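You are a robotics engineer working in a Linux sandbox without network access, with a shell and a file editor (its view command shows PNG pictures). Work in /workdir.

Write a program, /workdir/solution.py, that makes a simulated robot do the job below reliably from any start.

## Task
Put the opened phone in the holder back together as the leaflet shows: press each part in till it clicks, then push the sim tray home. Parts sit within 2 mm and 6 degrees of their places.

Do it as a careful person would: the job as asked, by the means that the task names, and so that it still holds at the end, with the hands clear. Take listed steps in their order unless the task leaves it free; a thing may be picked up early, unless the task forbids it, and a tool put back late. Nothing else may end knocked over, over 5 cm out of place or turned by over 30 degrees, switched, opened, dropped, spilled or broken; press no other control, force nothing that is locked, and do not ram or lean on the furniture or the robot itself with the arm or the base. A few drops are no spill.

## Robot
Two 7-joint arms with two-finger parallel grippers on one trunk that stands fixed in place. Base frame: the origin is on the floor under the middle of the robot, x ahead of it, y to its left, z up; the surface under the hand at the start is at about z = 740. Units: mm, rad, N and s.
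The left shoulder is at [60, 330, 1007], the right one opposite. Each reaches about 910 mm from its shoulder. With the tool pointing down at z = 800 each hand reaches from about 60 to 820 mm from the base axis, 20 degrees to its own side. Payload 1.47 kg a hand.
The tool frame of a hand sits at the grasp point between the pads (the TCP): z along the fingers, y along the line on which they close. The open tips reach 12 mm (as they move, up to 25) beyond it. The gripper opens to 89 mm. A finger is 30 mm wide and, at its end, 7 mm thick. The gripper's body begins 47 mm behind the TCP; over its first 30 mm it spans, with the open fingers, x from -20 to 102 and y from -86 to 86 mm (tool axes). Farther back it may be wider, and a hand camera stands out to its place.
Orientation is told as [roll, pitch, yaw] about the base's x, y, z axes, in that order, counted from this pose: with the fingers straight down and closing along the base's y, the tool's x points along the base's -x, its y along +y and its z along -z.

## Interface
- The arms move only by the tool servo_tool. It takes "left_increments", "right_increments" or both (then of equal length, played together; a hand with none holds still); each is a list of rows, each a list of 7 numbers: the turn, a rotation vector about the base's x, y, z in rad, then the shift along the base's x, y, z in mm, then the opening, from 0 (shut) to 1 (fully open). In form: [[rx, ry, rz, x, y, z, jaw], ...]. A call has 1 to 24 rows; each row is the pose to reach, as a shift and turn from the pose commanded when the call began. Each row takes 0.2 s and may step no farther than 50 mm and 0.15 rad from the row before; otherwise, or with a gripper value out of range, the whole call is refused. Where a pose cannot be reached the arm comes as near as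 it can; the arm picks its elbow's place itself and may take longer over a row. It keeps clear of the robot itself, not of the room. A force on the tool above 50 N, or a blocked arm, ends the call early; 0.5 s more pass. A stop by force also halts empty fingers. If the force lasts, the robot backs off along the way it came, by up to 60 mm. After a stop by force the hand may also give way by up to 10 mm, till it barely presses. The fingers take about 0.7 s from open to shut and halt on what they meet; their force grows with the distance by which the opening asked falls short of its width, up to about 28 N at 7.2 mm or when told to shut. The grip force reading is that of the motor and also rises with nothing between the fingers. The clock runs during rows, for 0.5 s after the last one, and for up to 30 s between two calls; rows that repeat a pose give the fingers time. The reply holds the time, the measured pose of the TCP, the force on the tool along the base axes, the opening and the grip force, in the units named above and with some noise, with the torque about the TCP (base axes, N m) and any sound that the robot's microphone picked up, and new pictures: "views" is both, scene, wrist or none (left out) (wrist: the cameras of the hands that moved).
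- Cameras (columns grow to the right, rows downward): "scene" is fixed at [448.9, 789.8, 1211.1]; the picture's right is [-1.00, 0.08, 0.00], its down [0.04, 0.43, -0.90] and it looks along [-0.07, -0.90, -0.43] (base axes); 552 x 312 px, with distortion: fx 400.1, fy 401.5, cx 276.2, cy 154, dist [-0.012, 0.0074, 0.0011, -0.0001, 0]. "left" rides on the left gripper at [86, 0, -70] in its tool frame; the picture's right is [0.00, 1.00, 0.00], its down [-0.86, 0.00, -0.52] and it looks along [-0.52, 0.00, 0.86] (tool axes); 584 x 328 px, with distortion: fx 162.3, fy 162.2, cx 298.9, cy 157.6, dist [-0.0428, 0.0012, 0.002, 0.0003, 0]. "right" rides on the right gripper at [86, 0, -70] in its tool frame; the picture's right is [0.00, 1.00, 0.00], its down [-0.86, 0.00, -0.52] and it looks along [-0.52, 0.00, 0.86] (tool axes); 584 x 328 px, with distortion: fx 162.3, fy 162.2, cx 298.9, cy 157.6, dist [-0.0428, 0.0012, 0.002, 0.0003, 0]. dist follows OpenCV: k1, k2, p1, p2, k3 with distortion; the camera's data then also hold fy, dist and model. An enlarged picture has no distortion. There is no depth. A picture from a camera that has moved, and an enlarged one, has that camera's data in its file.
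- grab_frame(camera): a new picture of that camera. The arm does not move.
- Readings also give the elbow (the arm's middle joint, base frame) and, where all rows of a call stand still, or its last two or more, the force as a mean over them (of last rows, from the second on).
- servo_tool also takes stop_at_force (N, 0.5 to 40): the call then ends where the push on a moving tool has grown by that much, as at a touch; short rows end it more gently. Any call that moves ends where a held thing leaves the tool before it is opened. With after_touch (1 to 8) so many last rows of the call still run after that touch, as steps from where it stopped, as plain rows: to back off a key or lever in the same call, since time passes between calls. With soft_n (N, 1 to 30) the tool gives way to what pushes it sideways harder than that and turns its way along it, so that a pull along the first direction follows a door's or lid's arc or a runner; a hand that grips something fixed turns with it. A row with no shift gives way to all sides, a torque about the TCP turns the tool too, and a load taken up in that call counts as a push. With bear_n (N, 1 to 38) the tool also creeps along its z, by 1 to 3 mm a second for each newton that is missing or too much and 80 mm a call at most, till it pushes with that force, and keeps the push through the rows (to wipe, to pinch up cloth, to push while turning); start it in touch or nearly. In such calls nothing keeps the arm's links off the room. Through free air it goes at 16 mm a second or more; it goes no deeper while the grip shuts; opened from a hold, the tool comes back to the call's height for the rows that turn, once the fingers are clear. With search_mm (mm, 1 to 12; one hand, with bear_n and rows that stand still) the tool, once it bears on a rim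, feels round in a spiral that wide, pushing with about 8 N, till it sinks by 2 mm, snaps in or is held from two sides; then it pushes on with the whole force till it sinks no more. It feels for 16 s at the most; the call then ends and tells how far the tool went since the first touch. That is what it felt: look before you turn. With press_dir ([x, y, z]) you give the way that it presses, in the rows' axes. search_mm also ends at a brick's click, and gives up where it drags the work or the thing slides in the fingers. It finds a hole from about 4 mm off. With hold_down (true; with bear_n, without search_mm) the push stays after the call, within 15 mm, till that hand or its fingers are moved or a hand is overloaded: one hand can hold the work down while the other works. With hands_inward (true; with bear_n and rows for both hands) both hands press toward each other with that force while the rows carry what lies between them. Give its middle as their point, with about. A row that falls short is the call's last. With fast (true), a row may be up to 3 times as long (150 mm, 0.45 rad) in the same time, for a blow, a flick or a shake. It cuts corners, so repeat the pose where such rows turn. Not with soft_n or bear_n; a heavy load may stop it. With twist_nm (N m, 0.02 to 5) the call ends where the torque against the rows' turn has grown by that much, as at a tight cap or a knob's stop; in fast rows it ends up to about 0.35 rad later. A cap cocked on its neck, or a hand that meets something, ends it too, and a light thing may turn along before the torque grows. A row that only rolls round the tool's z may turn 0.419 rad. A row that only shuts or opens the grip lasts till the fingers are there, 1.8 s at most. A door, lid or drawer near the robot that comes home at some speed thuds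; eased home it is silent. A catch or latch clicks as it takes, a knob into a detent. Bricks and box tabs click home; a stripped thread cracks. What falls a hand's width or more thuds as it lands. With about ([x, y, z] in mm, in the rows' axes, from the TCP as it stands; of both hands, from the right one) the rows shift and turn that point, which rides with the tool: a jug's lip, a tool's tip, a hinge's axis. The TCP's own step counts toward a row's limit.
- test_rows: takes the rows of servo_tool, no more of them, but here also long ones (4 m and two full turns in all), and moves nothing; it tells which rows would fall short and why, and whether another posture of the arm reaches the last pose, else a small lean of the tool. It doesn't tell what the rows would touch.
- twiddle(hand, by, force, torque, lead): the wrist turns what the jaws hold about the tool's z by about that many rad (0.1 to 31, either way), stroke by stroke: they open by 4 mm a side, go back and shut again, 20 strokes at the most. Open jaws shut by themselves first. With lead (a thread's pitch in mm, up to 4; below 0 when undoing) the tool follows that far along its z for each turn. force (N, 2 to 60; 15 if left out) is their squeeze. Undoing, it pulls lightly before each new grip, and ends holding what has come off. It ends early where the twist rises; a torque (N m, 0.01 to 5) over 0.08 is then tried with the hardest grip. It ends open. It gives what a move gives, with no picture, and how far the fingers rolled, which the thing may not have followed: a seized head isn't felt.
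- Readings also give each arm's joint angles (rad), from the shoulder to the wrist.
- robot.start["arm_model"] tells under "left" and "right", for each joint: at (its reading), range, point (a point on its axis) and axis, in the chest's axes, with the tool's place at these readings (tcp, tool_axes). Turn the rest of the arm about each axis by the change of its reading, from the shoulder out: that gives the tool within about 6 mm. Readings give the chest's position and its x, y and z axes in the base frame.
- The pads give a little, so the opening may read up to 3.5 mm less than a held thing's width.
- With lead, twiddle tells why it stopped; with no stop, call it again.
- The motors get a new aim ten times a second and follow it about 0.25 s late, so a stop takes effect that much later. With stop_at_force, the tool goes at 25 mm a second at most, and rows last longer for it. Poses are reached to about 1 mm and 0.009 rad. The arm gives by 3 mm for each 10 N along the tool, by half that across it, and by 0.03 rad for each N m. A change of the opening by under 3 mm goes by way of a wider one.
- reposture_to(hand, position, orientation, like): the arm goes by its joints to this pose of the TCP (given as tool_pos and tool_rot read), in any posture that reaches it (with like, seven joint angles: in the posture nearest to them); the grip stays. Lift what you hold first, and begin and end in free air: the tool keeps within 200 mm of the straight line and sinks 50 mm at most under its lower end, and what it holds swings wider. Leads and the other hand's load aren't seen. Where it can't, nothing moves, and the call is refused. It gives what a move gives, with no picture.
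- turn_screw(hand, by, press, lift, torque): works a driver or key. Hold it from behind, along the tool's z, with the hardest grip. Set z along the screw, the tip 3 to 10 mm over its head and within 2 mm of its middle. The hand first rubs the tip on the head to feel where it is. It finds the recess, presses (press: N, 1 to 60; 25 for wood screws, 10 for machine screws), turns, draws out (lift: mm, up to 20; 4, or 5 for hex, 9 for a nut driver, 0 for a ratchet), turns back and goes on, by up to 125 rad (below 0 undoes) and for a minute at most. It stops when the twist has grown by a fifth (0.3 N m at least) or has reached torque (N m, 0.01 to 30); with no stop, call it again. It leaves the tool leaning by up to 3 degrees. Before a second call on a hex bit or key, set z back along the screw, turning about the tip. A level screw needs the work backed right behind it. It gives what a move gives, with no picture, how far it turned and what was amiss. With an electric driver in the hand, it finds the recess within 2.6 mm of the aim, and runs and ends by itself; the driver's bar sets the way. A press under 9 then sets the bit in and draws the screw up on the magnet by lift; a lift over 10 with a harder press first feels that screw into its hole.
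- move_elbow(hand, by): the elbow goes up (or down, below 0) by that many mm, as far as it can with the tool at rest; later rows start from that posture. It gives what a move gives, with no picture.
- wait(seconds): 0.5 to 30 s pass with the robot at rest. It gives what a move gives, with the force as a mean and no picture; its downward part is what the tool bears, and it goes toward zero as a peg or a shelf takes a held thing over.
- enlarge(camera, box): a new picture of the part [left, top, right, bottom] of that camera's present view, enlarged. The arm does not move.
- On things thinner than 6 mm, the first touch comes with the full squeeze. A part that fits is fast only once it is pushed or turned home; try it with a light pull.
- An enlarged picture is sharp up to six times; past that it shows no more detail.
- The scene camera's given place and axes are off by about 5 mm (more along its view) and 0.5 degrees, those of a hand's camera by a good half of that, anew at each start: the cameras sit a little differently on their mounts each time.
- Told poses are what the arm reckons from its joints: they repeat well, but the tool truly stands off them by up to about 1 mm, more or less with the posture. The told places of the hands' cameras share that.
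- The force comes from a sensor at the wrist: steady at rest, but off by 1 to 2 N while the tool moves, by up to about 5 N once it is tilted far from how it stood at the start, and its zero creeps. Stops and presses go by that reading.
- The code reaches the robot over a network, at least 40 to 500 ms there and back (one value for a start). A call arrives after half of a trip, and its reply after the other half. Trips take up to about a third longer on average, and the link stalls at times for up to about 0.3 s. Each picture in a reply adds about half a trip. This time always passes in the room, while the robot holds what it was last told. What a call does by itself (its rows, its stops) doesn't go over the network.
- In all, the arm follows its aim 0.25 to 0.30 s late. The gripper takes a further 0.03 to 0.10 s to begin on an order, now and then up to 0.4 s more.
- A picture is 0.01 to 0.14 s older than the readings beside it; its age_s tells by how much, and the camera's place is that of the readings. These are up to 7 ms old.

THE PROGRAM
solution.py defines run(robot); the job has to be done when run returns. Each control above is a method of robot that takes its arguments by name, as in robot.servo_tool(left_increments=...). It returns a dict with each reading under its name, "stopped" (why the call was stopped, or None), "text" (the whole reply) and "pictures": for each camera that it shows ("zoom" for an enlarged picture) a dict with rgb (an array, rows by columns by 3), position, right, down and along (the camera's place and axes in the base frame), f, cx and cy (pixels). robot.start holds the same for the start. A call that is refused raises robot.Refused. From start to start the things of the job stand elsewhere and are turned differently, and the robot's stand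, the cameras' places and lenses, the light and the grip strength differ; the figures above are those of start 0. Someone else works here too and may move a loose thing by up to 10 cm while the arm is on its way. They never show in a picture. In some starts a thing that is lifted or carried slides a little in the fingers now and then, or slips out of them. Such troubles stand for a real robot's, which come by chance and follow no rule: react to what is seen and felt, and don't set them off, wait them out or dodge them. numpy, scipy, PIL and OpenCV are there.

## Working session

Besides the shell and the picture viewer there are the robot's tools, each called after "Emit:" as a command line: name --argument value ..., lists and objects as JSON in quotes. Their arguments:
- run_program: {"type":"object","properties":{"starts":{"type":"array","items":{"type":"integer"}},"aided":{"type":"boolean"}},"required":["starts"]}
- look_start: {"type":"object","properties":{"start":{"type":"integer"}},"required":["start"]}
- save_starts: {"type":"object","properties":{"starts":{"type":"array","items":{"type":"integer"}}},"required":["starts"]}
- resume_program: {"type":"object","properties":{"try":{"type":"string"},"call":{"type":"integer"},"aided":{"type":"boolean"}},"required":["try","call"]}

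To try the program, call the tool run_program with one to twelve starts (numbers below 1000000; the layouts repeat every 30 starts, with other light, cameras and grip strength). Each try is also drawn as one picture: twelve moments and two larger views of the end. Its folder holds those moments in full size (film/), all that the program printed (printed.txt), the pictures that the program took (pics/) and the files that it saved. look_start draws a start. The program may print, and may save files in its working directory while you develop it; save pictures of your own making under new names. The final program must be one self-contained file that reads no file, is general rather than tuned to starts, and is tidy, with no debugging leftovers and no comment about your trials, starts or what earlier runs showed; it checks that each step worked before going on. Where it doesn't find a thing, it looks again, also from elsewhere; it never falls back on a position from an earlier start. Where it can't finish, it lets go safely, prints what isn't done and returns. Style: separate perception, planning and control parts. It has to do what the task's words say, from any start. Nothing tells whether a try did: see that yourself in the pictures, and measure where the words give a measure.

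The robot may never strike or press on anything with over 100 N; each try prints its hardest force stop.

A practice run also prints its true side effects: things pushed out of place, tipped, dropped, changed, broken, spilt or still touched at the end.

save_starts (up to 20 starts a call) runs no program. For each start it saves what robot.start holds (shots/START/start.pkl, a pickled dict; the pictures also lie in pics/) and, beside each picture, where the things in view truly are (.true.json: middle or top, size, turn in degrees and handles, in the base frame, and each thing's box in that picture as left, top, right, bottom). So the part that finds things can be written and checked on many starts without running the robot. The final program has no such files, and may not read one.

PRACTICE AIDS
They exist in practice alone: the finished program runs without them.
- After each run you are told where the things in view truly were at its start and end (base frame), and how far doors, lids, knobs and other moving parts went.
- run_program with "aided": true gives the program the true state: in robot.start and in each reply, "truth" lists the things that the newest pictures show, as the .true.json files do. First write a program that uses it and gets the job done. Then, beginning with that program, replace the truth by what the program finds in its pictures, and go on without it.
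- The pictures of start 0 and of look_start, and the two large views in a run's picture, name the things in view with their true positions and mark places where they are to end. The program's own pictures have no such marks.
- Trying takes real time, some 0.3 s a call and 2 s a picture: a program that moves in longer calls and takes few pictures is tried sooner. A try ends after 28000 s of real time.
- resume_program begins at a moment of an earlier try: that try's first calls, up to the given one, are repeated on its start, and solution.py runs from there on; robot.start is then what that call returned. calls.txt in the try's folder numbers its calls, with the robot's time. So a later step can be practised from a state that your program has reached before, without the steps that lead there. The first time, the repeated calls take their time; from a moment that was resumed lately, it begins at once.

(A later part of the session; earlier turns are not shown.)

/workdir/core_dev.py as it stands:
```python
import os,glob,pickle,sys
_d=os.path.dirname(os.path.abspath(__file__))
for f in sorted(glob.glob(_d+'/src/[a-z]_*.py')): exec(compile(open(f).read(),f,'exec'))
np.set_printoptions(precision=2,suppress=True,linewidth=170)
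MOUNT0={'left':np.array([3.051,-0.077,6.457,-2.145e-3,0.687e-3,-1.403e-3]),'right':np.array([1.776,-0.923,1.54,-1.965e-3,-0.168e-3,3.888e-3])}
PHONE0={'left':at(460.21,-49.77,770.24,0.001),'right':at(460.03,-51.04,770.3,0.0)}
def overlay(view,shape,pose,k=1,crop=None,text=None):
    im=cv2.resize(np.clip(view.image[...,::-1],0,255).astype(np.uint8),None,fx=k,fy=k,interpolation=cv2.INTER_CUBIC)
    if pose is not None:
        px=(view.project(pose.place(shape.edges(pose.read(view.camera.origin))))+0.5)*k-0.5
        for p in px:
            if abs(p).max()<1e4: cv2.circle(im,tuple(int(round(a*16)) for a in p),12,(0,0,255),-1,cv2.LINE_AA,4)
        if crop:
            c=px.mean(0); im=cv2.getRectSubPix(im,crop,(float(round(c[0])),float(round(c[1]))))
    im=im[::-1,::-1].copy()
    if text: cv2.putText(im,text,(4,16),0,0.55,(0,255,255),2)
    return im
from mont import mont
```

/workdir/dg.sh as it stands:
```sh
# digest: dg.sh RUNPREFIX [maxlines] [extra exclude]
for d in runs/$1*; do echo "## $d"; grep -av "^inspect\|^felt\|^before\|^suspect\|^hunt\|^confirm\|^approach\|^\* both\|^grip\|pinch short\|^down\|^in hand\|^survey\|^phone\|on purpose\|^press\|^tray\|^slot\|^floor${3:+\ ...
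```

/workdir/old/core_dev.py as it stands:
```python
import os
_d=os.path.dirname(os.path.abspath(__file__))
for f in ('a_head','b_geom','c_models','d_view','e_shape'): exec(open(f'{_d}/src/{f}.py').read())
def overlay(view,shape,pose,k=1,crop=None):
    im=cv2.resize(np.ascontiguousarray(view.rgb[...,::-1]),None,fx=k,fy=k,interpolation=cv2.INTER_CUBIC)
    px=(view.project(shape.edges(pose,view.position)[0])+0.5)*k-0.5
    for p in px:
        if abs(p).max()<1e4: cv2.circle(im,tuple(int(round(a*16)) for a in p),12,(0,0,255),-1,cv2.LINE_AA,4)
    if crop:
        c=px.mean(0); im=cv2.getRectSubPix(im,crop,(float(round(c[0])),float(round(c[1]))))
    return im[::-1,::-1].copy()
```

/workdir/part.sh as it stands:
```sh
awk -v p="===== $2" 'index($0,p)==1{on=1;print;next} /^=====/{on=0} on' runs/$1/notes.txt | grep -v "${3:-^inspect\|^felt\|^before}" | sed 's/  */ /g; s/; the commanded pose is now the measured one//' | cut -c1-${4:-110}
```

```bash
cd /workdir; for s in 300 304 308 311 314; do echo "## $s"; grep -a "^\* MISS" runs/049_start$s/notes.txt; ./part.sh 049_start$s ribbon "^inspect\|^felt\|^before\|^approach\|^overview\|^grip\|^press\|^suspect\|^confirm\|^hunt" 130 | head -36; done
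```

```text
## 300
* MISS [ 4.62 -4.44] [ 0.83  1.98  0.   -0.19] [-2.21  0.17  0.   -0.06] [-0.01  2.53] ['ribbon', 'shield']
===== ribbon 401/308s
in hand ribbon [-0.3 0.2 0. -1. -0.1 -0. ] s0.74 c0.90 #48
down True [-0.43 -0.34 -0. ] 2.88
down True [ 0.47 0.26 -0. ] 3.08
down True [ 0.07 0.56 -0. ] 2.99
down True [-0.73 -0.54 -0. ] 2.79
in phone ribbon [ 0.1 -0.1 0. -0.1 -0.4 -10.9] s0.92 c0.99 #50
 ! heard: snap
in phone ribbon [ 0.2 0.2 0. -0.3 -0.3 -11.1] s0.89 c0.99 #52
* latched 0
* dragged 12 [-0.84 -7.14 0. ] 11.14 [0.5 4.4 8.2] False
in phone ribbon [ 0.2 0.1 0. 0.2 -0.3 -11. ] s0.89 c0.99 #54
* dragged 12 [-0.82 -7.07 0. ] 11.14 [1.4 3.7 7.4] False
in phone ribbon [ 0.1 0.2 0. 0.2 -0.4 -11.2] s0.89 c0.99 #56
* dragged 21 [-0.74 -7.14 0. ] 11.12 [-0.5 7.7 13.8] False
in phone ribbon [ 0.2 0.2 0. -0.4 -0.3 -11.2] s0.90 c0.99 #58
* dragged 21 [-0.82 -7.15 0. ] 11.20 [-0.3 6.4 13. ] False
in phone ribbon [ 0.2 0.2 0. -0.3 -0.3 -11.3] s0.89 c0.99 #60
* true [ 0.4 -0.3 2. -11. ]
RETRY it does not slide into its place
in phone ribbon [ 0.2 0.2 0. -0.1 -0.3 -11.1] s0.88 c0.99 #62
* dragged 12 [-0.86 -7.16 0. ] 11.12 [0. 4. 7.8] False
in phone ribbon [ 0.1 0.2 0. 0. -0.3 -11.1] s0.89 c0.99 #64
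* dragged 12 [-0.8 -7.12 0. ] 11.16 [0.1 4.7 7.4] False
in phone ribbon [ 0.3 0.2 0. 0.1 -0.4 -11.2] s0.92 c0.99 #66
* dragged 21 [-1. -7.12 0. ] 11.14 [-0.7 7.5 13.6] False
in phone ribbon [ 0.1 0.2 0. -0.3 -0.3 -11.1] s0.90 c0.99 #68
* dragged 21 [-0.8 -7.15 0. ] 11.14 [-0.6 7.8 14. ] False
in phone ribbon [ 0.2 0.1 0. 0.2 -0.4 -11.1] s0.88 c0.99 #70
* true [ 0.4 -0.3 2. -11. ]
RETRY it does not slide into its place
mat [ 0.1 -0.8 -0. -0. 0. 0.1] s0.99 c0.88
blot 1.35 [458.3 -55.96 748.4 ]
blot 0.91 [425.7 -87.39 748.4 ]
* both ribbon [447.1 -45.7 774.4 -11. ] s0.94 c0.77 35.00 0.01
* found [-13.52 4.4 35.23] tilt 0 err [0. 0. 1.] true tilt 0 462s
## 304
* MISS [ 6.06 -2.75] [ 0.59 -0.33  0.   -0.2 ] [ 1.5  -1.51  0.    0.06] [2.73 0.8 ] ['ribbon']
===== ribbon 349/312s
in hand ribbon [ 0.3 0.1 0.3 0.5 -0.8 0. ] s0.85 c0.82 #43
down True [-0.3 -0.33 -0. ] 3.04
down True [-0.1 -0.03 -0. ] 2.84
in phone ribbon [ 0.4 0.3 0.1 0.9 -0.5 -11.6] s0.94 c0.99 #45
 ! heard: snap
in phone ribbon [ 0.4 0.4 0. 0.6 -0.3 -11.7] s0.91 c0.99 #47
* latched 0
* dragged 12 [-1.18 -7.69 0. ] 11.67 [0.1 3.5 5.1] False
in phone ribbon [ 0.3 0.2 0. 0.7 -0.5 -11.7] s0.89 c0.99 #49
* dragged 12 [-1.05 -7.43 0. ] 11.66 [-0.6 3.5 5.3] False
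in phone ribbon [ 0.3 0.4 0. 0.5 -0.4 -11.6] s0.91 c0.99 #51
 ! None [ 5.68 1.51 5.53 0.01 -0.01 -0. ] 0.00 [ 0.56 0.65 0.32 1.71 -0.76 0.76 -1.59]
* dragged 21 [-1.06 -7.7 0. ] 11.63 [-0.8 6. 10. ] False
 ! None [-6.39 -1.67 -5.55 -0. 0.01 -0. ] 0.00 [ 0.55 0.62 0.34 1.71 -0.74 0.79 -1.61]
in phone ribbon [ 0.3 0.2 0. 0.5 -0.4 -11.7] s0.91 c0.99 #53
 ! None [ 5.8 1.22 5.52 0. -0.01 0. ] 0.00 [ 0.55 0.65 0.32 1.72 -0.75 0.75 -1.59]
* dragged 21 [-1.03 -7.52 0. ] 11.66 [-1. 5.7 11.2] False
 ! None [-3.15 -1.99 -7.53 -0. 0. 0. ] 88.70 [ 0.36 0.83 0.53 1.36 -0.43 1.06 -2.19]
* unwinding [ 0.36 0.83 0.53 1.36 -0.43 1.06 -2.19] [-3.15 -1.99 -7.53 -0. 0. 0. ]
in phone ribbon [ 0.2 0.1 0. 0.4 -0.3 -11.6] s0.86 c0.99 #55
* true [ 0.4 -0.3 2. -12. ]
RETRY it does not slide into its place
in phone ribbon [ 0.1 0.2 0. 0.4 -0.3 -11.7] s0.87 c0.99 #57
* dragged 12 [-0.88 -7.53 0. ] 11.68 [-0.8 3.9 6. ] False
in phone ribbon [ -0.2 0.1 0. 0.1 -0.1 -11.6] s0.86 c0.99 #59
* dragged 12 [-0.59 -7.42 0. ] 11.65 [-0.8 3.4 5.1] False
in phone ribbon [ 0.1 0.2 0. 0.3 -0.2 -11.7] s0.88 c0.99 #61
 ! None [ 5.26 1.6 5.81 -0. -0. -0. ] 0.00 [ 0.88 0.61 -0.07 1.75 -0.44 0.65 -1.77]
* dragged 21 [-0.82 -7.47 0. ] 11.67 [-1. 4.2 9.7] False
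* unwinding [ 0.59 0.76 0.18 1.37 -0.14 1.03 -2.35] [-2.43 -1.49 -6.86 -0. 0.01 -0. ]
in phone ribbon [ 0.2 0.2 0. 0.4 -0.3 -11.7] s0.88 c0.99 #63
 ! None [ 6.2 2.51 5.21 -0. -0. -0. ] 0.00 [ 0.85 0.61 -0.04 1.75 -0.48 0.65 -1.75]
* dragged 21 [-0.98 -7.47 0. ] 11.66 [-1.4 7. 11.4] False
* unwinding [ 0.58 0.77 0.21 1.36 -0.16 1.03 -2.33] [-3. -3.17 -6.37 -0. 0.01 0. ]
 ! None [-3.8 -3.17 -6.77 -0. 0. 0. ] 88.70 [ 0.57 0.72 0.22 1.33 -0.15 1.11 -2.33]
## 308
* MISS [-1.99 -6.54] [-0.    0.03  0.   -0.21] [-2.61  0.1   0.    0.06] [-0.5   2.84] ['shield']
===== ribbon 650/562s
in hand ribbon [ 0.3 0.1 0.6 1.6 -0.9 0. ] s0.67 c0.91 #109
down True [ 0.16 0.27 -0. ] 3.16
in phone ribbon [ 0.3 0.2 0.1 -0. -0.5 -12.4] s0.87 c0.99 #110
* dragged 4 [-1.2 -7.94 0. ] 12.41 [0.4 0.5 2.3] False
in phone ribbon [-1.7 -0.1 0.1 1.4 -0.4 -2.6] s0.93 c0.99 #111
* dragged 4 [1.74 1.72 0. ] 2.64 [ 0.3 -0.4 1.9] False
in phone ribbon [-1.7 0. 0.1 -1.6 -0.6 1.7] s0.98 c0.99 #112
 ! heard: snap
* dragged 7 [ 1.7 -1.07 0. ] -1.69 [-0.6 1.6 3.5] False
in phone ribbon [-1.9 -0.2 0. 0. -0.2 1.4] s0.98 c0.99 #113
 ! None [ 0.95 -3.26 7.48 -0. -0. -0. ] 0.00 [ 0.56 0.5 0.18 1.95 -0.65 0.5 -1.92]
* dragged 21 [1.92 1. 0. ] -1.36 [-5.1 1.9 11.1] False
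 ! None [ 2.12 2.76 -7.23 0.01 0. -0. ] 88.90 [ 0.37 0.68 0.36 1.54 -0.28 0.97 -2.33]
* unwinding [ 0.37 0.68 0.36 1.54 -0.28 0.97 -2.33] [ 2.12 2.76 -7.23 0.01 0. -0. ]
in phone ribbon [-1.9 -0.3 0.1 0.3 -0.4 1.4] s0.97 c0.99 #114
* true [ 0.4 -0.3 2. 1. ]
RETRY it does not slide into its place
in phone ribbon [-1.8 -0.2 0.1 -0.4 -0.4 1.3] s0.98 c0.99 #115
* dragged 12 [1.83 1.08 0. ] -1.35 [-2.3 0.9 6.2] False
in phone ribbon [-1.9 -0.4 0. 0. -0.3 1.3] s0.91 c0.99 #116
* dragged 12 [1.87 1.25 0. ] -1.33 [-2.6 -0.7 6.1] False
in phone ribbon [-2.1 0.2 0. -0.5 -0.2 1.3] s0.99 c0.99 #117
* dragged 21 [ 2.06 -1.01 0. ] -1.35 [-2.1 1.8 9.9] False
in phone ribbon [-2.3 0.6 0.1 0.2 -0.4 1.4] s0.99 c0.99 #118
* dragged 21 [ 2.25 -1.51 0. ] -1.44 [-3.3 2.8 9.9] False
in phone ribbon [-1.9 0.3 0. 0.1 -0.3 1.4] s0.98 c0.99 #119
* true [0.4 0.7 2. 1. ]
RETRY it does not slide into its place
mat [ 0.2 -0.2 -0. -0. 0. 0.1] s1.00 c0.86
blot 1.20 [581.3 -55.14 748.63]
blot 0.46 [501.93 -59.59 748.63]
* both ribbon [ 546.4 -45.5 774.9 -178.9] s0.97 c0.75 35.29 0.02
* found [-15.55 4.44 35.52] tilt 0 err [-1. -1. 1.] true tilt 0 678s
* pinch 24 38.00 [ 542.88 -45.58 800.34 -178.91] to [548.58 -45.66 774.03 179.68]
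* pinch short by 2.66 slack 4.30
## 311
* MISS [ 2.97 -7.41] [ 1.92 -0.77  0.   -0.14] [ 2.84 -0.17  0.   -0.06] [ 2.37 -1.85] ['ribbon']
===== ribbon 626/514s
in hand ribbon [ 0.5 0.1 0.3 -2.3 -0.9 0.1] s0.73 c0.73 #101
down True [-0.09 -0.53 -0. ] 2.83
down True [ 0.41 0.47 -0. ] 2.83
down True [-0.09 -0.33 -0. ] 2.72
in phone ribbon [ 1.3 -1.5 0.1 -0. -0.1 -7.4] s0.96 c0.99 #102
 ! heard: snap
in phone ribbon [ 0.1 -0.2 0. -0. -0.1 -7.3] s0.90 c0.99 #103
* latched 0
* dragged 12 [0.2 4.74 0. ] 7.30 [-0.2 -2.6 4.4] False
in phone ribbon [-0.3 0.1 -0. -0.4 0.1 -7.3] s0.90 c0.99 #104
* dragged 12 [ 0.02 -4.7 0. ] 7.30 [-1.5 3.2 6.9] False
in phone ribbon [-0.6 -0.4 -0. -0.2 0.1 -7.1] s0.90 c0.99 #105
 ! None [ 0.79 -5.05 7.22 -0.01 -0. -0.01] 0.00 [-0. 0.9 0.9 1.63 -1.21 0.94 -1.63]
* dragged 21 [0.89 4.91 0. ] 7.13 [-0.7 -4.2 6.8] False
 ! None [-0.91 4.63 -7.23 0.01 0. 0. ] 0.00 [-0.01 0.87 0.91 1.63 -1.18 0.97 -1.66]
in phone ribbon [-0.6 -0.1 0. -0.2 0.1 -7.2] s0.91 c0.99 #106
 ! None [ 0.98 -5.14 7.18 -0.01 0. -0.01] 0.00 [ 0.01 0.89 0.89 1.62 -1.2 0.95 -1.64]
* dragged 21 [0.86 4.64 0. ] 7.23 [-1.1 -4. 8.6] False
 ! None [-1.48 5.46 -7.15 0.01 0. 0. ] 0.00 [-0.01 0.86 0.9 1.63 -1.17 0.97 -1.66]
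in phone ribbon [-0.5 0. -0. -0.2 0.1 -7.3] s0.92 c0.99 #107
* true [ 0.4 -0.3 2. -7. ]
RETRY it does not slide into its place
in phone ribbon [-0.1 0.4 -0. -0.4 0.2 -7.3] s0.90 c0.99 #108
* dragged 12 [-0.16 -4.94 0. ] 7.28 [-1. 3.5 6.8] False
in phone ribbon [-0.3 -0.3 0. 0. 0. -7.1] s0.90 c0.99 #109
* dragged 12 [0.62 4.74 0. ] 7.12 [-0.3 -2.5 4.6] False
in phone ribbon [-0.3 0.1 0. -0. 0. -7.2] s0.91 c0.99 #110
* dragged 21 [-0.04 -4.59 0. ] 7.19 [-2.8 6.7 13.3] False
in phone ribbon [-0.4 -0.2 0. 0. 0. -7.2] s0.90 c0.99 #111
 ! None [ 1.51 -4.92 7.1 -0.01 -0. -0. ] 0.00 [ 0.03 0.87 0.85 1.63 -1.18 0.92 -1.64]
* dragged 21 [0.68 4.68 0. ] 7.17 [-1.2 -4. 8.1] False
 ! None [-1.44 4.96 -6.65 0.01 0. 0. ] 0.00 [ 0.01 0.84 0.87 1.64 -1.15 0.95 -1.67]
in phone ribbon [-0.2 0.2 0. 0. -0. -7.3] s0.88 c0.99 #112
* true [ 0.4 0.7 2. -7. ]
RETRY it does not slide into its place
## 314
* MISS [-0.78 -7.92] [-0.31  0.14  0.   -0.11] [ 1.88 -1.6   0.   -0.06] [-1.99 -0.88] ['ribbon', 'cover']
===== ribbon 354/267s
in hand ribbon [-0.1 0.1 0.2 0.9 -0.1 -0.1] s0.79 c0.78 #34
down True [ 0.06 0.55 -0. ] 1.95
down True [ 0.36 -0.35 -0. ] 1.95
down True [-0.64 0.35 -0. ] 1.95
down True [ 0.16 -0.05 -0. ] 1.85
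in phone ribbon [ 0.6 0.5 0.1 1. -0.4 -5.8] s0.90 c0.99 #36
 ! heard: snap
in phone ribbon [ 0.1 0.2 0. 0.1 -0.2 -6. ] s0.89 c1.00 #38
* latched 0
* dragged 12 [-0.35 -3.92 0. ] 5.98 [-0.4 4.3 9.6] False
in phone ribbon [ 0.1 0.2 0.1 0.4 -0.3 -6. ] s0.90 c0.99 #40
* dragged 12 [-0.31 -3.95 0. ] 6.00 [-0.6 3.8 8.9] False
in phone ribbon [ 0.1 0.1 0. 0.5 -0.2 -6. ] s0.88 c0.99 #42
* dragged 21 [-0.28 -3.91 0. ] 6.02 [-2.5 6.6 15.2] False
in phone ribbon [ 0.1 0.2 0. 0.2 -0.2 -6. ] s0.88 c0.99 #44
* dragged 21 [-0.29 -3.96 0. ] 5.99 [-1.2 6. 14.3] False
in phone ribbon [ 0. 0.2 0. 0.1 -0.2 -6. ] s0.89 c0.99 #46
* true [ 0.4 -0.3 2. -6. ]
RETRY it does not slide into its place
in phone ribbon [ 0.2 0.2 0.1 0.4 -0.2 -6. ] s0.87 c0.99 #48
* dragged 12 [-0.45 -3.96 0. ] 5.97 [-0.3 3.4 7.2] False
in phone ribbon [ 0.1 0.2 0. 0.4 -0.3 -6. ] s0.91 c0.99 #50
* dragged 12 [-0.3 -3.94 0. ] 6.00 [0.1 3.5 7.7] False
in phone ribbon [ 0.2 0.3 0.1 0.3 -0.2 -6. ] s0.88 c0.99 #52
* dragged 21 [-0.36 -4.01 0. ] 5.95 [-1.9 5.9 13.9] False
in phone ribbon [ 0. 0.1 0. 0.1 -0.2 -6. ] s0.90 c0.99 #54
* dragged 21 [-0.24 -3.89 0. ] 6.03 [-1.5 6.1 14.2] False
in phone ribbon [ 0.1 0.1 0.1 0.3 -0.2 -6. ] s0.90 c0.99 #56
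* true [ 0.4 -0.3 2. -6. ]
RETRY it does not slide into its place
mat [ 0.6 -0.8 -0. -0. 0. -0. ] s1.00 c0.90
blot 1.32 [509.54 43.34 747.95]
blot 0.30 [472.68 66.49 747.95]
* both ribbon [496.7 54.4 774.2 -6.1] s0.86 c0.86 35.25 0.00
* found [-13.87 4.47 35.47] tilt 0 err [-0. 0. 0.] true tilt 0 436s
```

```bash
cd /workdir; for s in 300 301 303 304 305 306 308 310 311 314; do echo "## $s"; grep -a "^\* MISS" runs/049_start$s/notes.txt | sed 's/  */ /g' | cut -d']' -f3-; ./part.sh 049_start$s shield "^inspect\|^felt\|^before\|^approach\|^overview\|^grip\|^press\|^suspect\|^confirm\|^hunt\|^down\|^in hand\|! None\|unwinding\|^survey" 130 | head -14; done
```

```text
## 300
 [-2.21 0.17 0. -0.06] [-0.01 2.53] ['ribbon', 'shield']
===== shield 470/593s
in phone shield [ 0. 0.3 0.1 -0.1 -0. -3.9] s0.85 c1.00 #104
 ! heard: snap
in phone shield [-0.5 0.2 -0.1 -0.2 0.1 -4.1] s0.90 c1.00 #106
* latched 0
* dragged 12 [ 1.84 -0.06 0. ] 4.12 [-3.6 -0.3 9.4] False
in phone shield [-0.5 0.3 -0.1 -0.1 0.1 -4.1] s0.89 c1.00 #108
* dragged 12 [ 1.77 -0.09 0. ] 4.07 [-4.4 -0.6 9.6] False
in phone shield [-0.4 0.3 0. -0.2 -0.1 -4.1] s0.90 c1.00 #110
* dragged 21 [ 1.67 -0.14 0. ] 4.11 [-6.7 -2.9 16. ] False
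in phone shield [-0.5 0.3 -0.1 -0.2 0.1 -4.1] s0.90 c1.00 #112
* dragged 21 [ 1.82 -0.17 0. ] 4.12 [-6.5 -2.5 17.2] False
in phone shield [-0.5 0.2 -0.1 -0.2 0.1 -4.1] s0.89 c1.00 #114
* true [-0.5 0.1 3. -4. ]
## 301
 [ 1.73 1.59 0. -0.06] [ 2.17 -1.41] []
===== shield 397/350s
in phone shield [ 0.8 2.6 0.5 0. -0.2 -4. ] s0.88 c1.00 #52
 ! heard: snap
* dragged 4 [-1.96 -2.33 0. ] 3.74 [0.5 1.7 3.4] False
in phone shield [-0.6 0.6 0.5 0.1 -0.3 -4.3] s0.89 c1.00 #54
* dragged 12 [ 2. -0.43 0. ] 4.30 [-3.7 0.3 7.6] False
in phone shield [-0.5 0.4 0.4 -0.1 -0.3 -4.3] s0.89 c1.00 #56
* dragged 21 [ 1.96 -0.24 0. ] 4.51 [-5.8 -0.6 12.3] False
in phone shield [-0.5 0.7 0.4 -0. -0.3 -4.5] s0.92 c1.00 #58
* dragged 21 [ 1.84 -0.53 0. ] 4.22 [-5.6 -0.1 12.1] False
in phone shield [-0.5 0.4 0.4 -0. -0.3 -4.3] s0.89 c1.00 #60
* true [-0.5 0.1 3. -5. ]
RETRY it does not slide into its place
in phone shield [-0.7 0.5 0.4 0. -0.1 -4.5] s0.91 c1.00 #62
## 303
 [ 2.13 -1.24 0. -0.06] [-2.85 0.24] ['cover']
===== shield 426/333s
in phone shield [ 1.2 -1.9 -0.2 -0.1 0.1 -3.4] s0.89 c1.00 #50
 ! heard: snap
* dragged 4 [-2.29 2.1 0. ] 3.49 [ 1.7 -0.8 3.2] False
in phone shield [-0.6 0.4 0.5 -0.3 -0.2 -2.4] s0.91 c1.00 #52
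* true [-0.5 1.1 3. -2. ]
in phone shield [-0.6 0.2 0.3 -0.3 -0.2 -2.2] s0.93 c1.00 #54
## 304
 [ 1.5 -1.51 0. 0.06] [2.73 0.8 ] ['ribbon']
===== shield 494/603s
in phone shield [ 1.6 -1.7 0. -0.1 -0.2 2.7] s0.92 c1.00 #99
 ! heard: snap
* dragged 4 [-2.38 1.58 0. ] -2.63 [2.3 0.3 3.3] False
in phone shield [-0.7 -0. 0.1 -0.1 -0.2 3.7] s0.92 c1.00 #101
* true [-0.5 0.1 3. 4. ]
in phone shield [-0.4 -0.2 -0. -0.1 -0.2 3.9] s0.93 c1.00 #103
## 305
 [-1. -2.04 0. -0.06] [-2.66 -0.26] ['ribbon', 'cover']
===== shield 373/293s
in phone shield [-0.6 -3.2 -0.2 -1.4 0. -4.2] s0.95 c1.00 #45
 ! heard: snap
* dragged 4 [2.12 3.36 0. ] 4.69 [-1.7 0.2 1.8] False
in phone shield [-0.6 0.3 0.4 0. -0.3 -3.9] s0.91 c1.00 #47
* true [-0.5 1.1 3. -3. ]
in phone shield [-0.5 0.3 0.4 0.1 -0.3 -3.4] s0.89 c1.00 #49
## 306
 [-1.8 -1.41 0. -0.06] [0.62 2.81] ['cover']
===== shield 413/370s
in phone shield [-2.2 -1.5 0.3 -0. -0.4 -3.1] s0.83 c1.00 #58
 ! heard: snap
* dragged 4 [3.24 1.61 0. ] 3.15 [-2.4 -0.8 2.6] False
in phone shield [-0.5 0.3 0.4 0. -0.4 -4.5] s0.86 c1.00 #60
* dragged 12 [ 2. -0.09 0. ] 4.59 [-5.7 -1.9 8.3] False
in phone shield [-0.7 0.4 0.4 0. -0.4 -4.6] s0.88 c1.00 #62
* dragged 21 [ 2.11 -0.19 0. ] 4.56 [-8.9 -3.6 14.9] False
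in phone shield [-0.6 0.2 0.2 0.1 -0.5 -4.5] s0.88 c1.00 #64
* dragged 21 [ 2.07 -0. 0. ] 4.59 [-9. -4.1 14. ] False
in phone shield [-0.6 0.3 0.4 -0.1 -0.4 -4.7] s0.87 c1.00 #66
* true [-0.5 0.1 3. -5. ]
RETRY it does not slide into its place
in phone shield [-0.5 0.2 0.2 -0. -0.6 -4.6] s0.90 c1.00 #68
## 308
 [-2.61 0.1 0. 0.06] [-0.5 2.84] ['shield']
===== shield 726/777s
in phone shield [-0.1 0.1 0.4 0. -0.1 2.7] s0.89 c1.00 #144
 ! heard: snap
in phone shield [-0.6 0.2 0.3 0. -0.1 2.9] s0.92 c1.00 #146
* latched 0
* true [-0.5 0.1 3. 3. ]
in phone shield [-0.5 0.1 0.3 0.1 -0. 2.9] s0.92 c1.00 #148
## 310
 [1.23 2. 0. 0.06] [2.63 0.74] ['shield']
===== shield 386/310s
in phone shield [ 1.3 2.6 -0.5 0.1 0.2 3.7] s0.95 c1.00 #47
in phone shield [ 1.3 2.7 -0.6 0.2 0.3 3.6] s0.96 c1.00 #49
* latched 1
 ! heard: snap
* dragged 4 [-2.44 -2.95 0. ] -3.69 [-1. -0.4 3.9] False
in phone shield [-0.6 0. 0. -0. -0.1 2.7] s0.94 c1.00 #51
* true [-0.5 0.1 3. 3. ]
in phone shield [-0.5 0.1 0. 0. -0.2 2.7] s0.92 c1.00 #53
## 311
 [ 2.84 -0.17 0. -0.06] [ 2.37 -1.85] ['ribbon']
===== shield 702/746s
in phone shield [-0.8 0.3 0.1 -0. -0.1 -4.2] s0.83 c1.00 #137
* dragged 4 [ 2.22 -0.15 0. ] 4.42 [-1.7 -0.9 3.7] False
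in phone shield [-0.1 -0.1 0.3 -0. -0.2 2.5] s0.86 c1.00 #139
* true [0.5 0.1 4. 3. ]
 ! heard: snap
in phone shield [-0.4 0.2 0.1 -0. -0.3 2.6] s0.92 c1.00 #141
## 314
 [ 1.88 -1.6 0. -0.06] [-1.99 -0.88] ['ribbon', 'cover']
===== shield 437/567s
in phone shield [ 0.8 -1.5 0.2 -0.1 -0.4 -4.6] s0.94 c1.00 #90
* dragged 4 [-2.21 1.84 0. ] 4.67 [ 0.1 -0.6 2.4] False
in phone shield [-0.8 0.1 0.1 -0.1 -0.4 -0.2] s0.82 c1.00 #92
* true [-0.5 0.1 4. 0. ]
 ! heard: snap
in phone shield [-0.3 0.1 0.2 -0. -0.2 -0.2] s0.88 c1.00 #94
```

```bash
cd /workdir; for s in 300 301 303 304 305 306 308 310 311 314; do echo "## $s"; grep -a "^\* MISS" runs/049_start$s/notes.txt | sed 's/  */ /g' | cut -d']' -f4-; ./part.sh 049_start$s cover "^inspect\|^felt\|^before\|^approach\|^overview\|^grip\|^suspect\|^confirm\|^hunt\|^down\|^in hand\|! None\|unwinding\|^survey" 130 | head -16; done
```

```text
## 300
 [-0.01 2.53] ['ribbon', 'shield']
===== cover 1185/843s
in phone cover [-0.5 2.2 0.3 -1.3 1.2 0.5] s0.81 c0.89 #144
* dragged 4 [ 0.51 -2.74 0. ] -0.48 [0.2 1.8 3.1] False
in phone cover [-0.6 1.8 0.4 -0.2 1.5 -0.1] s0.86 c0.90 #145
* dragged 4 [ 0.6 -1.9 0. ] 0.13 [-0.2 2.2 3.4] False
in phone cover [-0.1 1.5 0.4 0. 0.6 0.2] s0.83 c0.88 #146
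* dragged 7 [ 0.1 -1.76 0. ] -0.19 [0.8 2.1 3.2] False
in phone cover [-0.1 1.4 0.5 -0.3 1.3 -0. ] s0.84 c0.90 #147
* dragged 7 [ 0.06 -1.43 0. ] 0.03 [-0.2 2.3 3.3] False
in phone cover [-0. 1.4 0.4 0. 0.6 0.2] s0.83 c0.88 #148
* true [0. 2. 4. 0.]
press 3 1.18 1
press 5 0.98 1
press 9 0.88 1
RETRY it does not click
in phone cover [-0.4 1.4 0. -1. 0.9 0.2] s0.87 c0.87 #149
## 301
 [ 2.17 -1.41] []
===== cover 858/620s
in phone cover [-0.6 -2.3 0.6 0.1 0.5 -0.6] s0.68 c0.90 #102
* dragged 4 [0.62 2.99 0. ] 0.57 [ 0.2 -1. 2.8] False
in phone cover [-0.7 -1.8 0.5 -0. 0.2 -0.4] s0.66 c0.90 #103
* dragged 4 [0.66 2.24 0. ] 0.42 [ 0.6 -1.1 3.1] False
in phone cover [-0.6 -1.8 0.6 0. 0.2 -0.4] s0.67 c0.90 #104
* dragged 7 [0.6 2.24 0. ] 0.39 [-0.7 -1.3 3.4] False
in phone cover [-0.8 -1.7 0.6 -0.1 -0.3 -0.5] s0.69 c0.89 #105
* dragged 7 [0.83 2.33 0. ] 0.55 [-0.9 -1.8 5.1] False
in phone cover [-0.8 -1.8 0.6 -0.1 -0.3 -0.5] s0.69 c0.89 #106
* true [ 3. -2. 2. 0.]
RETRY it does not slide into its place
in phone cover [-0.8 -2. 0.6 0.1 -0.4 -0.2] s0.63 c0.89 #107
* dragged 4 [0.8 2.24 0. ] 0.25 [ 0.3 -0.7 2.9] False
in phone cover [-0.8 -1.7 0.6 0.1 -0.2 -0.5] s0.74 c0.89 #108
* dragged 4 [0.82 2.19 0. ] 0.45 [-0.8 -1.1 2.6] False
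## 303
 [-2.85 0.24] ['cover']
===== cover 596/398s
in phone cover [-5.6 -0.4 -0.1 0. -0.5 -0. ] s0.93 c0.85 #60
press 3 1.07 1
press 5 -0.33 1
press 9 -0.43 1
in phone cover [-5.5 -0.2 -0.7 -1.9 -0.6 -0.3] s0.85 c0.84 #61
* latched 1
* dragged 4 [5.49 0.49 0. ] 0.27 [-0.1 0.7 2.9] False
in phone cover [-5.6 -0.2 -0.6 -1.1 -0.8 -0.1] s0.81 c0.83 #62
 ! heard: snap
* dragged 4 [5.61 0.25 0. ] 0.08 [-0.2 0.3 3.2] False
in phone cover [-2.4 -0. -0.6 -1.5 0.3 0.1] s0.95 c0.87 #63
* dragged 21 [2.45 0.11 0. ] -0.07 [-7.9 -5.7 20. ] False
 ! heard: pop
in phone cover [-2.6 0.3 -0.7 -2.2 0.7 -0.2] s0.85 c0.87 #64
 ! heard: snap
## 304
 [2.73 0.8 ] ['ribbon']
===== cover 954/650s
in phone cover [-0.2 -0.3 0.3 -0. -0.8 -0.1] s0.89 c0.88 #109
* true [2. 0. 4. 0.]
press 3 1.39 1
press 5 0.09 1
press 9 0.08 1
RETRY it does not click
in phone cover [-0.2 -0.3 -0.5 -0. -0.4 -0. ] s0.86 c0.87 #110
* true [2. 1. 2. 0.]
press 3 0.14 1
press 5 0.14 1
press 9 0.04 1
press 15 0.04 1
RETRY it does not click
mat [-0.2 -0.5 -0. 0. 0. -0.1] s0.98 c0.90
blot 1.23 [628.87 -79.04 748.73]
## 305
 [-2.66 -0.26] ['ribbon', 'cover']
===== cover 532/349s
in phone cover [-3.3 1.2 -0.2 -2.9 0. 0.6] s0.97 c0.85 #55
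press 3 1.73 1
press 5 1.63 1
press 9 1.63 1
in phone cover [-3.2 1.3 -0.1 -2.9 -0. 0.5] s0.97 c0.85 #56
* latched 1
* dragged 4 [ 3.15 -1.87 0. ] -0.51 [-2.2 -0.1 2.2] False
in phone cover [-2.4 -0.4 -0.3 -0.2 0.1 0.3] s0.98 c0.86 #57
* dragged 4 [2.43 0.73 0. ] -0.34 [-2.8 -1.2 2.3] False
in phone cover [-0.1 0.1 -0.3 -0.1 0.1 0.4] s0.97 c0.86 #58
* true [0. 0. 4. 0.]
 ! heard: snap
press 3 0.93 0
in phone cover [ 0.1 -0.1 -0.4 -0.2 0.2 0.3] s0.99 c0.86 #59
The phone is back together.
## 306
 [0.62 2.81] ['cover']
===== cover 795/584s
in phone cover [-0.5 1.5 0.6 -0.1 0.9 0.1] s0.91 c0.90 #95
press 3 1.53 1
press 5 1.43 1
press 9 1.43 1
in phone cover [-0.6 1.6 0.5 0.1 0.9 0.1] s0.93 c0.89 #96
* latched 1
* dragged 4 [ 0.55 -1.64 0. ] -0.05 [-0.8 1.7 1.7] False
in phone cover [-0.3 1.4 0.5 -0.3 1.1 -0.1] s0.92 c0.89 #97
* dragged 4 [ 0.32 -1.5 0. ] 0.11 [-1.2 1.4 1.9] False
in phone cover [-0.4 1. 0.6 0.2 0.6 0. ] s0.90 c0.88 #98
* true [2. 2. 4. 0.]
press 3 1.76 1
press 5 1.66 1
press 9 1.56 1
RETRY it does not click
## 308
 [-0.5 2.84] ['shield']
===== cover 1141/824s
in phone cover [ 0.6 3.8 -0.2 -0.6 -0.4 0.2] s0.88 c0.87 #154
* dragged 4 [-0.63 -4.01 0. ] -0.20 [1. 1.3 2.2] False
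in phone cover [ 0.4 2.4 0.4 -0. 0.1 0.8] s0.70 c0.87 #155
* dragged 4 [-0.45 -3.36 0. ] -0.83 [0. 1.5 2.4] False
in phone cover [ 0.2 2. 0.3 0.1 -0.2 0.9] s0.72 c0.87 #156
* dragged 7 [-0.2 -3.09 0. ] -0.93 [1. 2.2 3.3] False
in phone cover [0.8 2.4 0.5 0. 0.1 0.5] s0.75 c0.88 #157
* dragged 7 [-0.84 -3.03 0. ] -0.52 [1.3 2.3 3.5] False
in phone cover [ 0.6 2.7 0.4 -0.1 0.1 0.5] s0.80 c0.88 #158
* true [-1. 2. 4. 0.]
RETRY it does not slide into its place
in phone cover [0.6 2.7 0.5 0. 0.1 0.6] s0.75 c0.88 #159
* dragged 4 [-0.56 -3.32 0. ] -0.57 [1.4 1.5 2.2] False
in phone cover [ 0.2 2.6 0.5 -0.1 0.2 0.6] s0.78 c0.87 #160
* dragged 4 [-0.2 -3.26 0. ] -0.61 [0.8 2. 2.9] False
## 310
 [2.63 0.74] ['shield']
===== cover 568/394s
in phone cover [ 0.2 -0.4 -0.3 0.2 -0.8 -0.2] s0.89 c0.88 #59
* true [4. 1. 2. 0.]
press 3 0.41 1
press 5 0.31 1
press 9 0.31 1
RETRY it does not click
in phone cover [ 0.1 -0.1 -0.3 0.2 -0.8 -0.1] s0.90 c0.88 #60
* true [3. 1. 2. 0.]
press 3 0.42 1
press 5 0.32 1
press 9 0.32 1
press 15 0.32 1
RETRY it does not click
mat [ 0.1 -0. -0. 0. 0. -0. ] s1.00 c0.91
blot 1.10 [629.28 -32.27 748.18]
## 311
 [ 2.37 -1.85] ['ribbon']
===== cover 1136/792s
in phone cover [ 0.1 -1.1 -0.2 -0.1 0.1 -0.2] s0.99 c0.91 #147
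* true [0. 0. 4. 0.]
press 3 1.50 1
 ! heard: snap
press 5 0.29 0
in phone cover [ 0.4 -0.6 -0.1 -0.2 0.1 -0.2] s0.98 c0.91 #148
The phone is back together.
## 314
 [-1.99 -0.88] ['ribbon', 'cover']
===== cover 940/628s
in phone cover [-3. -2.2 -0.2 2. 0.2 -0. ] s0.97 c0.88 #100
press 3 1.28 1
press 5 1.27 1
press 9 1.17 1
in phone cover [-3. -2.7 0.1 1.9 0.3 -0.1] s0.98 c0.89 #101
* latched 1
* dragged 4 [2.97 2.81 0. ] 0.14 [-0.7 -0.2 2. ] False
in phone cover [-2.4 -2. -0.3 2.1 0.2 -0.1] s0.97 c0.89 #102
* dragged 4 [2.42 2.03 0. ] 0.05 [-1.8 -0.8 3.5] False
in phone cover [-2.7 -1.6 0.2 1.2 0. -0. ] s0.99 c0.88 #103
* dragged 7 [2.66 1.66 0. ] 0.04 [-1.7 -0.9 3.6] False
in phone cover [-2.7 -1.7 0.1 1.2 0.1 -0.1] s0.98 c0.89 #104
* dragged 7 [2.71 1.74 0. ] 0.07 [-1.5 -0.2 2.4] False
in phone cover [-2.9 -0.2 -0.4 -0.2 0.2 -0.2] s0.99 c0.87 #105
* true [-3. 0. 4. 0.]
```

```bash
cd /workdir; ls runs/049_start310 runs/049_start310/film | head -40; ./part.sh 049_start310 cover "XXXX" 150 | head -24; ./part.sh 049_start304 cover "XXXX" 150 | head -18; ./part.sh 049_start301 cover "XXXX" 150 | head -12
```

```text
runs/049_start310:
calls.txt
film
film.png
log.pkl
notes.txt
pics
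printed.txt
solution.py

runs/049_start310/film:
00_0s.png
01_38s.png
02_77s.png
03_119s.png
04_168s.png
05_237s.png
06_333s.png
07_465s.png
08_640s.png
09_752s.png
10_884s.png
11_1021s.png
===== cover 568/394s
inspect cover [ 0.2 -0.5 -0.5 -0. 0. 0.1] s0.95 c0.96 #54
felt 18.16 seen 17.63
overview cover #55
before grip cover [ 0.1 0.5 -0. -0. -0. -0.2] s0.79 c0.96 #56
grip 74.80 13.6 0
approach cover [-0.4 0.7 -0.1 -0. 0.1 -0. ] s0.57 c0.77 [0.24 0.4 0.13] #57
in hand cover [-0.1 0. -0.9 0.3 -0.3 0. ] s0.93 c0.82 #58
down True [ 0.47 0.14 -0. ] 3.49
down True [-0.93 -0.36 -0. ] 2.19
down True [ 0.57 0.04 -0. ] 3.59
down True [-0.93 -0.16 -0. ] 2.09
in phone cover [ 0.2 -0.4 -0.3 0.2 -0.8 -0.2] s0.89 c0.88 #59
* true [4. 1. 2. 0.]
press 3 0.41 1
press 5 0.31 1
press 9 0.31 1
RETRY it does not click
in phone cover [ 0.1 -0.1 -0.3 0.2 -0.8 -0.1] s0.90 c0.88 #60
* true [3. 1. 2. 0.]
press 3 0.42 1
press 5 0.32 1
press 9 0.32 1
press 15 0.32 1
===== cover 954/650s
inspect cover [ 0.3 -0. -0.2 -0. -0. 0. ] s0.92 c0.97 #104
felt 17.83 seen 17.68
overview cover #105
before grip cover [ 0.3 0.4 -0. -0. -0. 0. ] s0.75 c0.96 #106
grip 74.90 13.5 0
approach cover [ 0.3 0.8 -0. 0. 0.1 -0.1] s0.56 c0.75 [0.16 0.35 0.12] #107
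in hand cover [ 0.1 -0.3 0. -1.2 0. -0.2] s0.89 c0.92 #108
down True [ 0.13 -0.05 -0. ] 1.47
in phone cover [-0.2 -0.3 0.3 -0. -0.8 -0.1] s0.89 c0.88 #109
* true [2. 0. 4. 0.]
press 3 1.39 1
press 5 0.09 1
press 9 0.08 1
RETRY it does not click
in phone cover [-0.2 -0.3 -0.5 -0. -0.4 -0. ] s0.86 c0.87 #110
* true [2. 1. 2. 0.]
press 3 0.14 1
===== cover 858/620s
inspect cover [ 0.2 0. -0.5 0. -0. -0.1] s0.92 c0.98 #96
felt 18.76 seen 18.33
overview cover #97
before grip cover [ 0.2 0.2 -0. 0. 0.1 -0. ] s0.94 c0.96 #98
grip 74.90 8.4 0
approach cover [-0.1 -0.3 1.6 0. 0.1 0. ] s0.47 c0.68 [0.06 0.5 0.22] #99
approach cover [-0.3 0. 1.7 0. 0.1 0. ] s0.48 c0.74 [0.01 0.47 0.21] #100
in hand cover [ 0.3 0.1 -0.1 0.4 -0.2 0.2] s0.84 c0.83 #101
down True [ 0.36 0.18 -0. ] 4.81
down True [-0.34 -0.22 -0. ] 6.21
down True [-0.44 0.68 -0. ] 3.00
```

```bash
cd /workdir; cat lz.py; cat src/f*.py
```

```text
# lazy log access: L=Log('032_start0'); L[i] -> entry with view ; L.show(idx,cols,scale)
from core_dev import *
class Log:
    def __init__(s,run):
        d=sorted(glob.glob(f'runs/{run}') or glob.glob(f'runs/{run}*'))[-1]; s.f=open(d+'/log.pkl','rb'); ix=d+'/log.idx'
        if os.path.exists(ix): s.ix=pickle.load(open(ix,'rb')); return
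        s.ix=[]
        while 1:
            p=s.f.tell()
            try: e=pickle.load(s.f)
            except EOFError: break
            s.ix.append((p,e['tag'],e['name']))
        pickle.dump(s.ix,open(ix,'wb'))
    def __getitem__(s,i):
        s.f.seek(s.ix[i][0]); e=pickle.load(s.f); o,a=e['camera']
        e['view']=View(dict(rgb=e['img'],position=o,right=a[:,0],down=a[:,1],along=a[:,2],f=e['focal'][0],fy=e['focal'][1],cx=e['centre'][0],cy=e['centre'][1],dist=e['dist']))
        for k in ('pose','guess'): e[k]=e[k] and Frame(*e[k])
        return e
    def show(s,idx,cols=3,scale=.6,fit=False):
        ims=[]
        for i in idx:
            e=s[i]; sh=SHAPES.get(e['name']); sh=sh.underside() if e.get('under') else sh
            ims.append(overlay(e['view'],sh,e['pose'] if fit and 'shown' not in e else None,text=f"{i} {e['tag']} {e['name']}"))
        mont(ims,cols,'pics/a.png',scale=scale)
if __name__=='__main__': Log(sys.argv[1]).show([int(a) for a in sys.argv[4:] if a!='f'],int(sys.argv[2]),float(sys.argv[3]),'f' in sys.argv)


SHAPES = {name: Shape(slabs) for name, slabs in LOOKS.items()}
OVER = at(roll=np.pi)

LYING = (20, 20, 0.02, 1e-3, 1e-3, 0.5)  # spreads of a pose: flat, at a known height
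FLAT = (5, 5, 5, 1e-3, 1e-3, 0.3)        # flat, at any height
LOOSE = (5, 5, 5, 0.3, 0.3, 0.3)         # lying anyhow
TILTS = (0.5, 0.95, 1.45)


def side_shown(view, shape, pose):
    """The side of a shape at a pose that the camera sees, and that side's frame in the shape's."""
    return (shape, at()) if pose.read(view.camera.origin)[2] > 0 else (shape.underside(), OVER)


def locate(view, shape, guess, radius, swing, freedom=LYING, count=3):
    """The best match of a shape within `radius` and `swing` of the guess."""
    shape, side = side_shown(view, shape, guess)
    guess, near = guess * side, swing < 1 and radius < 20
    match = best(fit([view], shape, start, guess if near else start, freedom)
                 for start in search(view, shape, guess, radius, swing, count))
    return match._replace(pose=match.pose * side)


def blots(view, earlier, shape, plane, radius, wanted):
    """The wanted points of a plane where something of the shape's colours has turned up since an earlier picture, or,
    with no such picture, stands out from its surroundings."""
    image, shown = view.plan(plane, radius, 1.0)
    rows, columns = np.mgrid[-radius:radius + 1, -radius:radius + 1]
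    shown &= wanted(plane.place(np.stack([columns, rows, 0 * rows], -1)))
    size = int(np.clip(min(shape.body.length, shape.body.width), 7, 30))
    if earlier:
        ground, known = earlier.plan(plane, radius, 1.0)
        shown &= known
    else:
        ground = cv2.medianBlur(np.clip(image, 0, 255).astype(np.uint8), 4 * size + 1).astype(np.float32)
    now, ground, near = np.sqrt(abs(image)), np.sqrt(abs(ground)), np.ones((3, 3))
    change = np.maximum(np.maximum(now - cv2.dilate(ground, near), cv2.erode(ground, near) - now), 0)
    alike = np.min([np.linalg.norm(tint(image) - tint(s.colour), axis=2) for s in shape.slabs], axis=0) < 0.08
    sharp, was_sharp = (np.linalg.norm(cv2.morphologyEx(plan, cv2.MORPH_GRADIENT, near), axis=2)
                        for plan in (now, ground))
    outlined = cv2.dilate(sharp - cv2.dilate(was_sharp, near), np.ones((size, size))) > 1  # shadows have soft edges
    merit = np.minimum(np.linalg.norm(change, axis=2), 1.5) * alike * outlined * shown
    merit = cv2.GaussianBlur(merit, (0, 0), size / 3)
    while merit.max() > 0.22:
        labels = cv2.connectedComponents((merit > merit.max() / 2).astype(np.uint8))[1]
        blot = labels == labels.flat[merit.argmax()]
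        note("blot", merit.max(), plane.place([columns[blot].mean(), rows[blot].mean(), 0]))
        yield plane.place([columns[blot].mean(), rows[blot].mean(), 0])
        merit[cv2.dilate(blot.astype(np.uint8), np.ones((2 * size, 2 * size))) > 0] = 0


def has_changed(views, points):
    """Whether two pictures differ at most of these points, or do not show them."""
    pixels = [view.project(points) for view in views]
    before, after = (np.sqrt(abs(view.sample(where[None])[0]) / np.median(view.image))
                     for view, where in zip(views, pixels))
    return not views[0].inside(pixels[0]).all() or np.median(np.linalg.norm(after - before, axis=1)) > 0.075


def refit(views, shape, starts, reaches):
    """The best match from any of these poses: a flat one, unless a tilted one is clearly better."""
    flat = best(fit(views, shape, start.levelled(), start.levelled(), FLAT, reaches) for start in starts)
    loose = best(fit(views, shape, start, start, LOOSE, reaches) for start in (flat.pose, *starts))
    return loose if loose.score > flat.score + 0.06 else flat


def crossing(views, first, second):
    """The second of two poses, each seen in one picture, moved to where the two lines of sight meet."""
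    eyes = [view.camera.origin for view in views]
    rays = np.column_stack([first.origin - eyes[0], eyes[1] - second.origin])
    return Frame(eyes[1] - np.linalg.lstsq(rays, eyes[1] - eyes[0], rcond=None)[0][1] * rays[:, 1], second.axes)


def recognise(view, shape, point):
    """The best match of a shape that lies anyhow near a point."""
    radius, sight = 8 + 0.5 * shape.radius, (view.camera.origin - point) / np.linalg.norm(view.camera.origin - point)
    flat = refit([view], shape, search(view, shape, at(*point), radius, np.pi, 3), (8, 5, 3, 3))
    if flat.score > 0.85:
        return flat
    planes = [at(*point, yaw, tilt) for tilt in TILTS
              for yaw in np.linspace(0, 2 * np.pi, 1 + int(14 * np.sin(tilt)), False)]
    starts = [start for plane in planes if plane.axes[:, 2] @ sight > 0.3
              for start in search(view, shape, plane, radius, np.pi, 2)]
    tilted = best(fit([view], shape, start, start, LOOSE, (14, 8, 4)) for start in starts)
    tilted = fit([view], shape, tilted.pose, tilted.pose, LOOSE)
    return tilted if tilted.score > flat.score + 0.06 else flat


def tray_overhang(view, phone):
    """How far the sim tray stands out of the phone, over the dark foot of the holder."""
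    count, cell = 72, 0.25
    plan, _ = view.plan(phone * at(TRAY.seat.origin[0], -SIDE - 10, 0.7, np.pi), count, cell)
    green, aside = plan[..., 1], abs(np.arange(-count, count + 1)) * cell
    tray, beside = aside < 6, (aside > 10) & (aside < 14)
    dark = np.median(green[count - 20:count + 20, beside])
    extent = np.cumprod(green > 0.65 * dark + 0.35 * np.median(green[:12]), axis=0).sum(0) * cell
    return np.median(extent[tray]) - np.median(extent[beside])


def phone_with(parts):
    """The marks by which the phone is known while these parts are in it."""
    slabs = list(LOOKS["battery bed"])
    for part in (part for part in parts if part is not RIBBON):
        u, v, z = part.seat.origin
        foot = PHONE_BACK if part is COVER else None
        for s in SHAPES[part.name].slabs:
            slabs.append(s._replace(u=s.u + u, v=s.v + v, bottom=foot or max(s.bottom + z, WALL), top=s.top + z))
            foot = None
    return Shape(slabs)


def unhidden(points, eye, gap, held, half):
    """Which points the eye sees past the fingers and a held thing of that half size, all in the hand's frame."""
    def meet(plane):
        lens, ends = plane.read(eye), plane.read(points)
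        return (lens + (ends - lens) * (lens[2] / np.maximum(lens[2] - ends[:, 2:], 1)))[:, :2]

    x, y = meet(at(z=-tip_depth(gap))).T
    behind_fingers = (x > -18) & (abs(y) < gap / 2 + 20 + 0.5 * x)
    behind_thing = np.all(abs(meet(held)) < np.add(half, 5), axis=1)
    return (x > -102) & (x < 70) & (abs(y) < 150 + x / 2) & ~behind_fingers & ~behind_thing


def white_of(view):
    """The colour of the table in a picture, scaled to a mean of one."""
    plan, shown = view.plan(at(*view.camera.origin[:2], TABLE).shifted([120, 0, 0]), 60, 5)
    colours = plan[shown]
    pale = colours[colours.min(1) >= np.percentile(colours.min(1), 60)]
    white = np.median(pale, axis=0)
    return white / white.mean()


def calibrate(views, phone, floor):
    """The camera's mount and the phone's pose, from views of the battery bed at several yaws and its felt height."""
    bed, count = SHAPES["battery bed"], len(views)
    traces = [Trace(view, bed, locate(view, bed, phone, 16, 0.06, (9, 9, 9, .02, .02, .1)).pose, 3)
              for view in views]

    def errors(x):
        mount, pose, slips = x[:6], at(x[6], x[7], floor, x[8]), x[9:].reshape(count, 3)
        seen = [t.errors(pose, t.view.told.nudged(mount).shifted(slip)) for t, slip in zip(traces, slips)]
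        return np.concatenate([*seen, slips.ravel() / 0.15, mount[:3] / 8, mount[3:] / 0.005])

    x = np.concatenate([np.zeros(6), phone.origin[:2], [phone.yaw], np.zeros(3 * count)])
    x = least_squares(errors, x, x_scale="jac", loss="soft_l1").x
    result = least_squares(errors, x, x_scale="jac", loss="cauchy")
    x = result.x
    return x[:6], at(x[6], x[7], floor, x[8]), np.mean(abs(result.fun) < 1)
```

```bash
cd /workdir; python lz.py 049_start310 2 1.0 57 58 59 60 f
```

```text
(no output)
```

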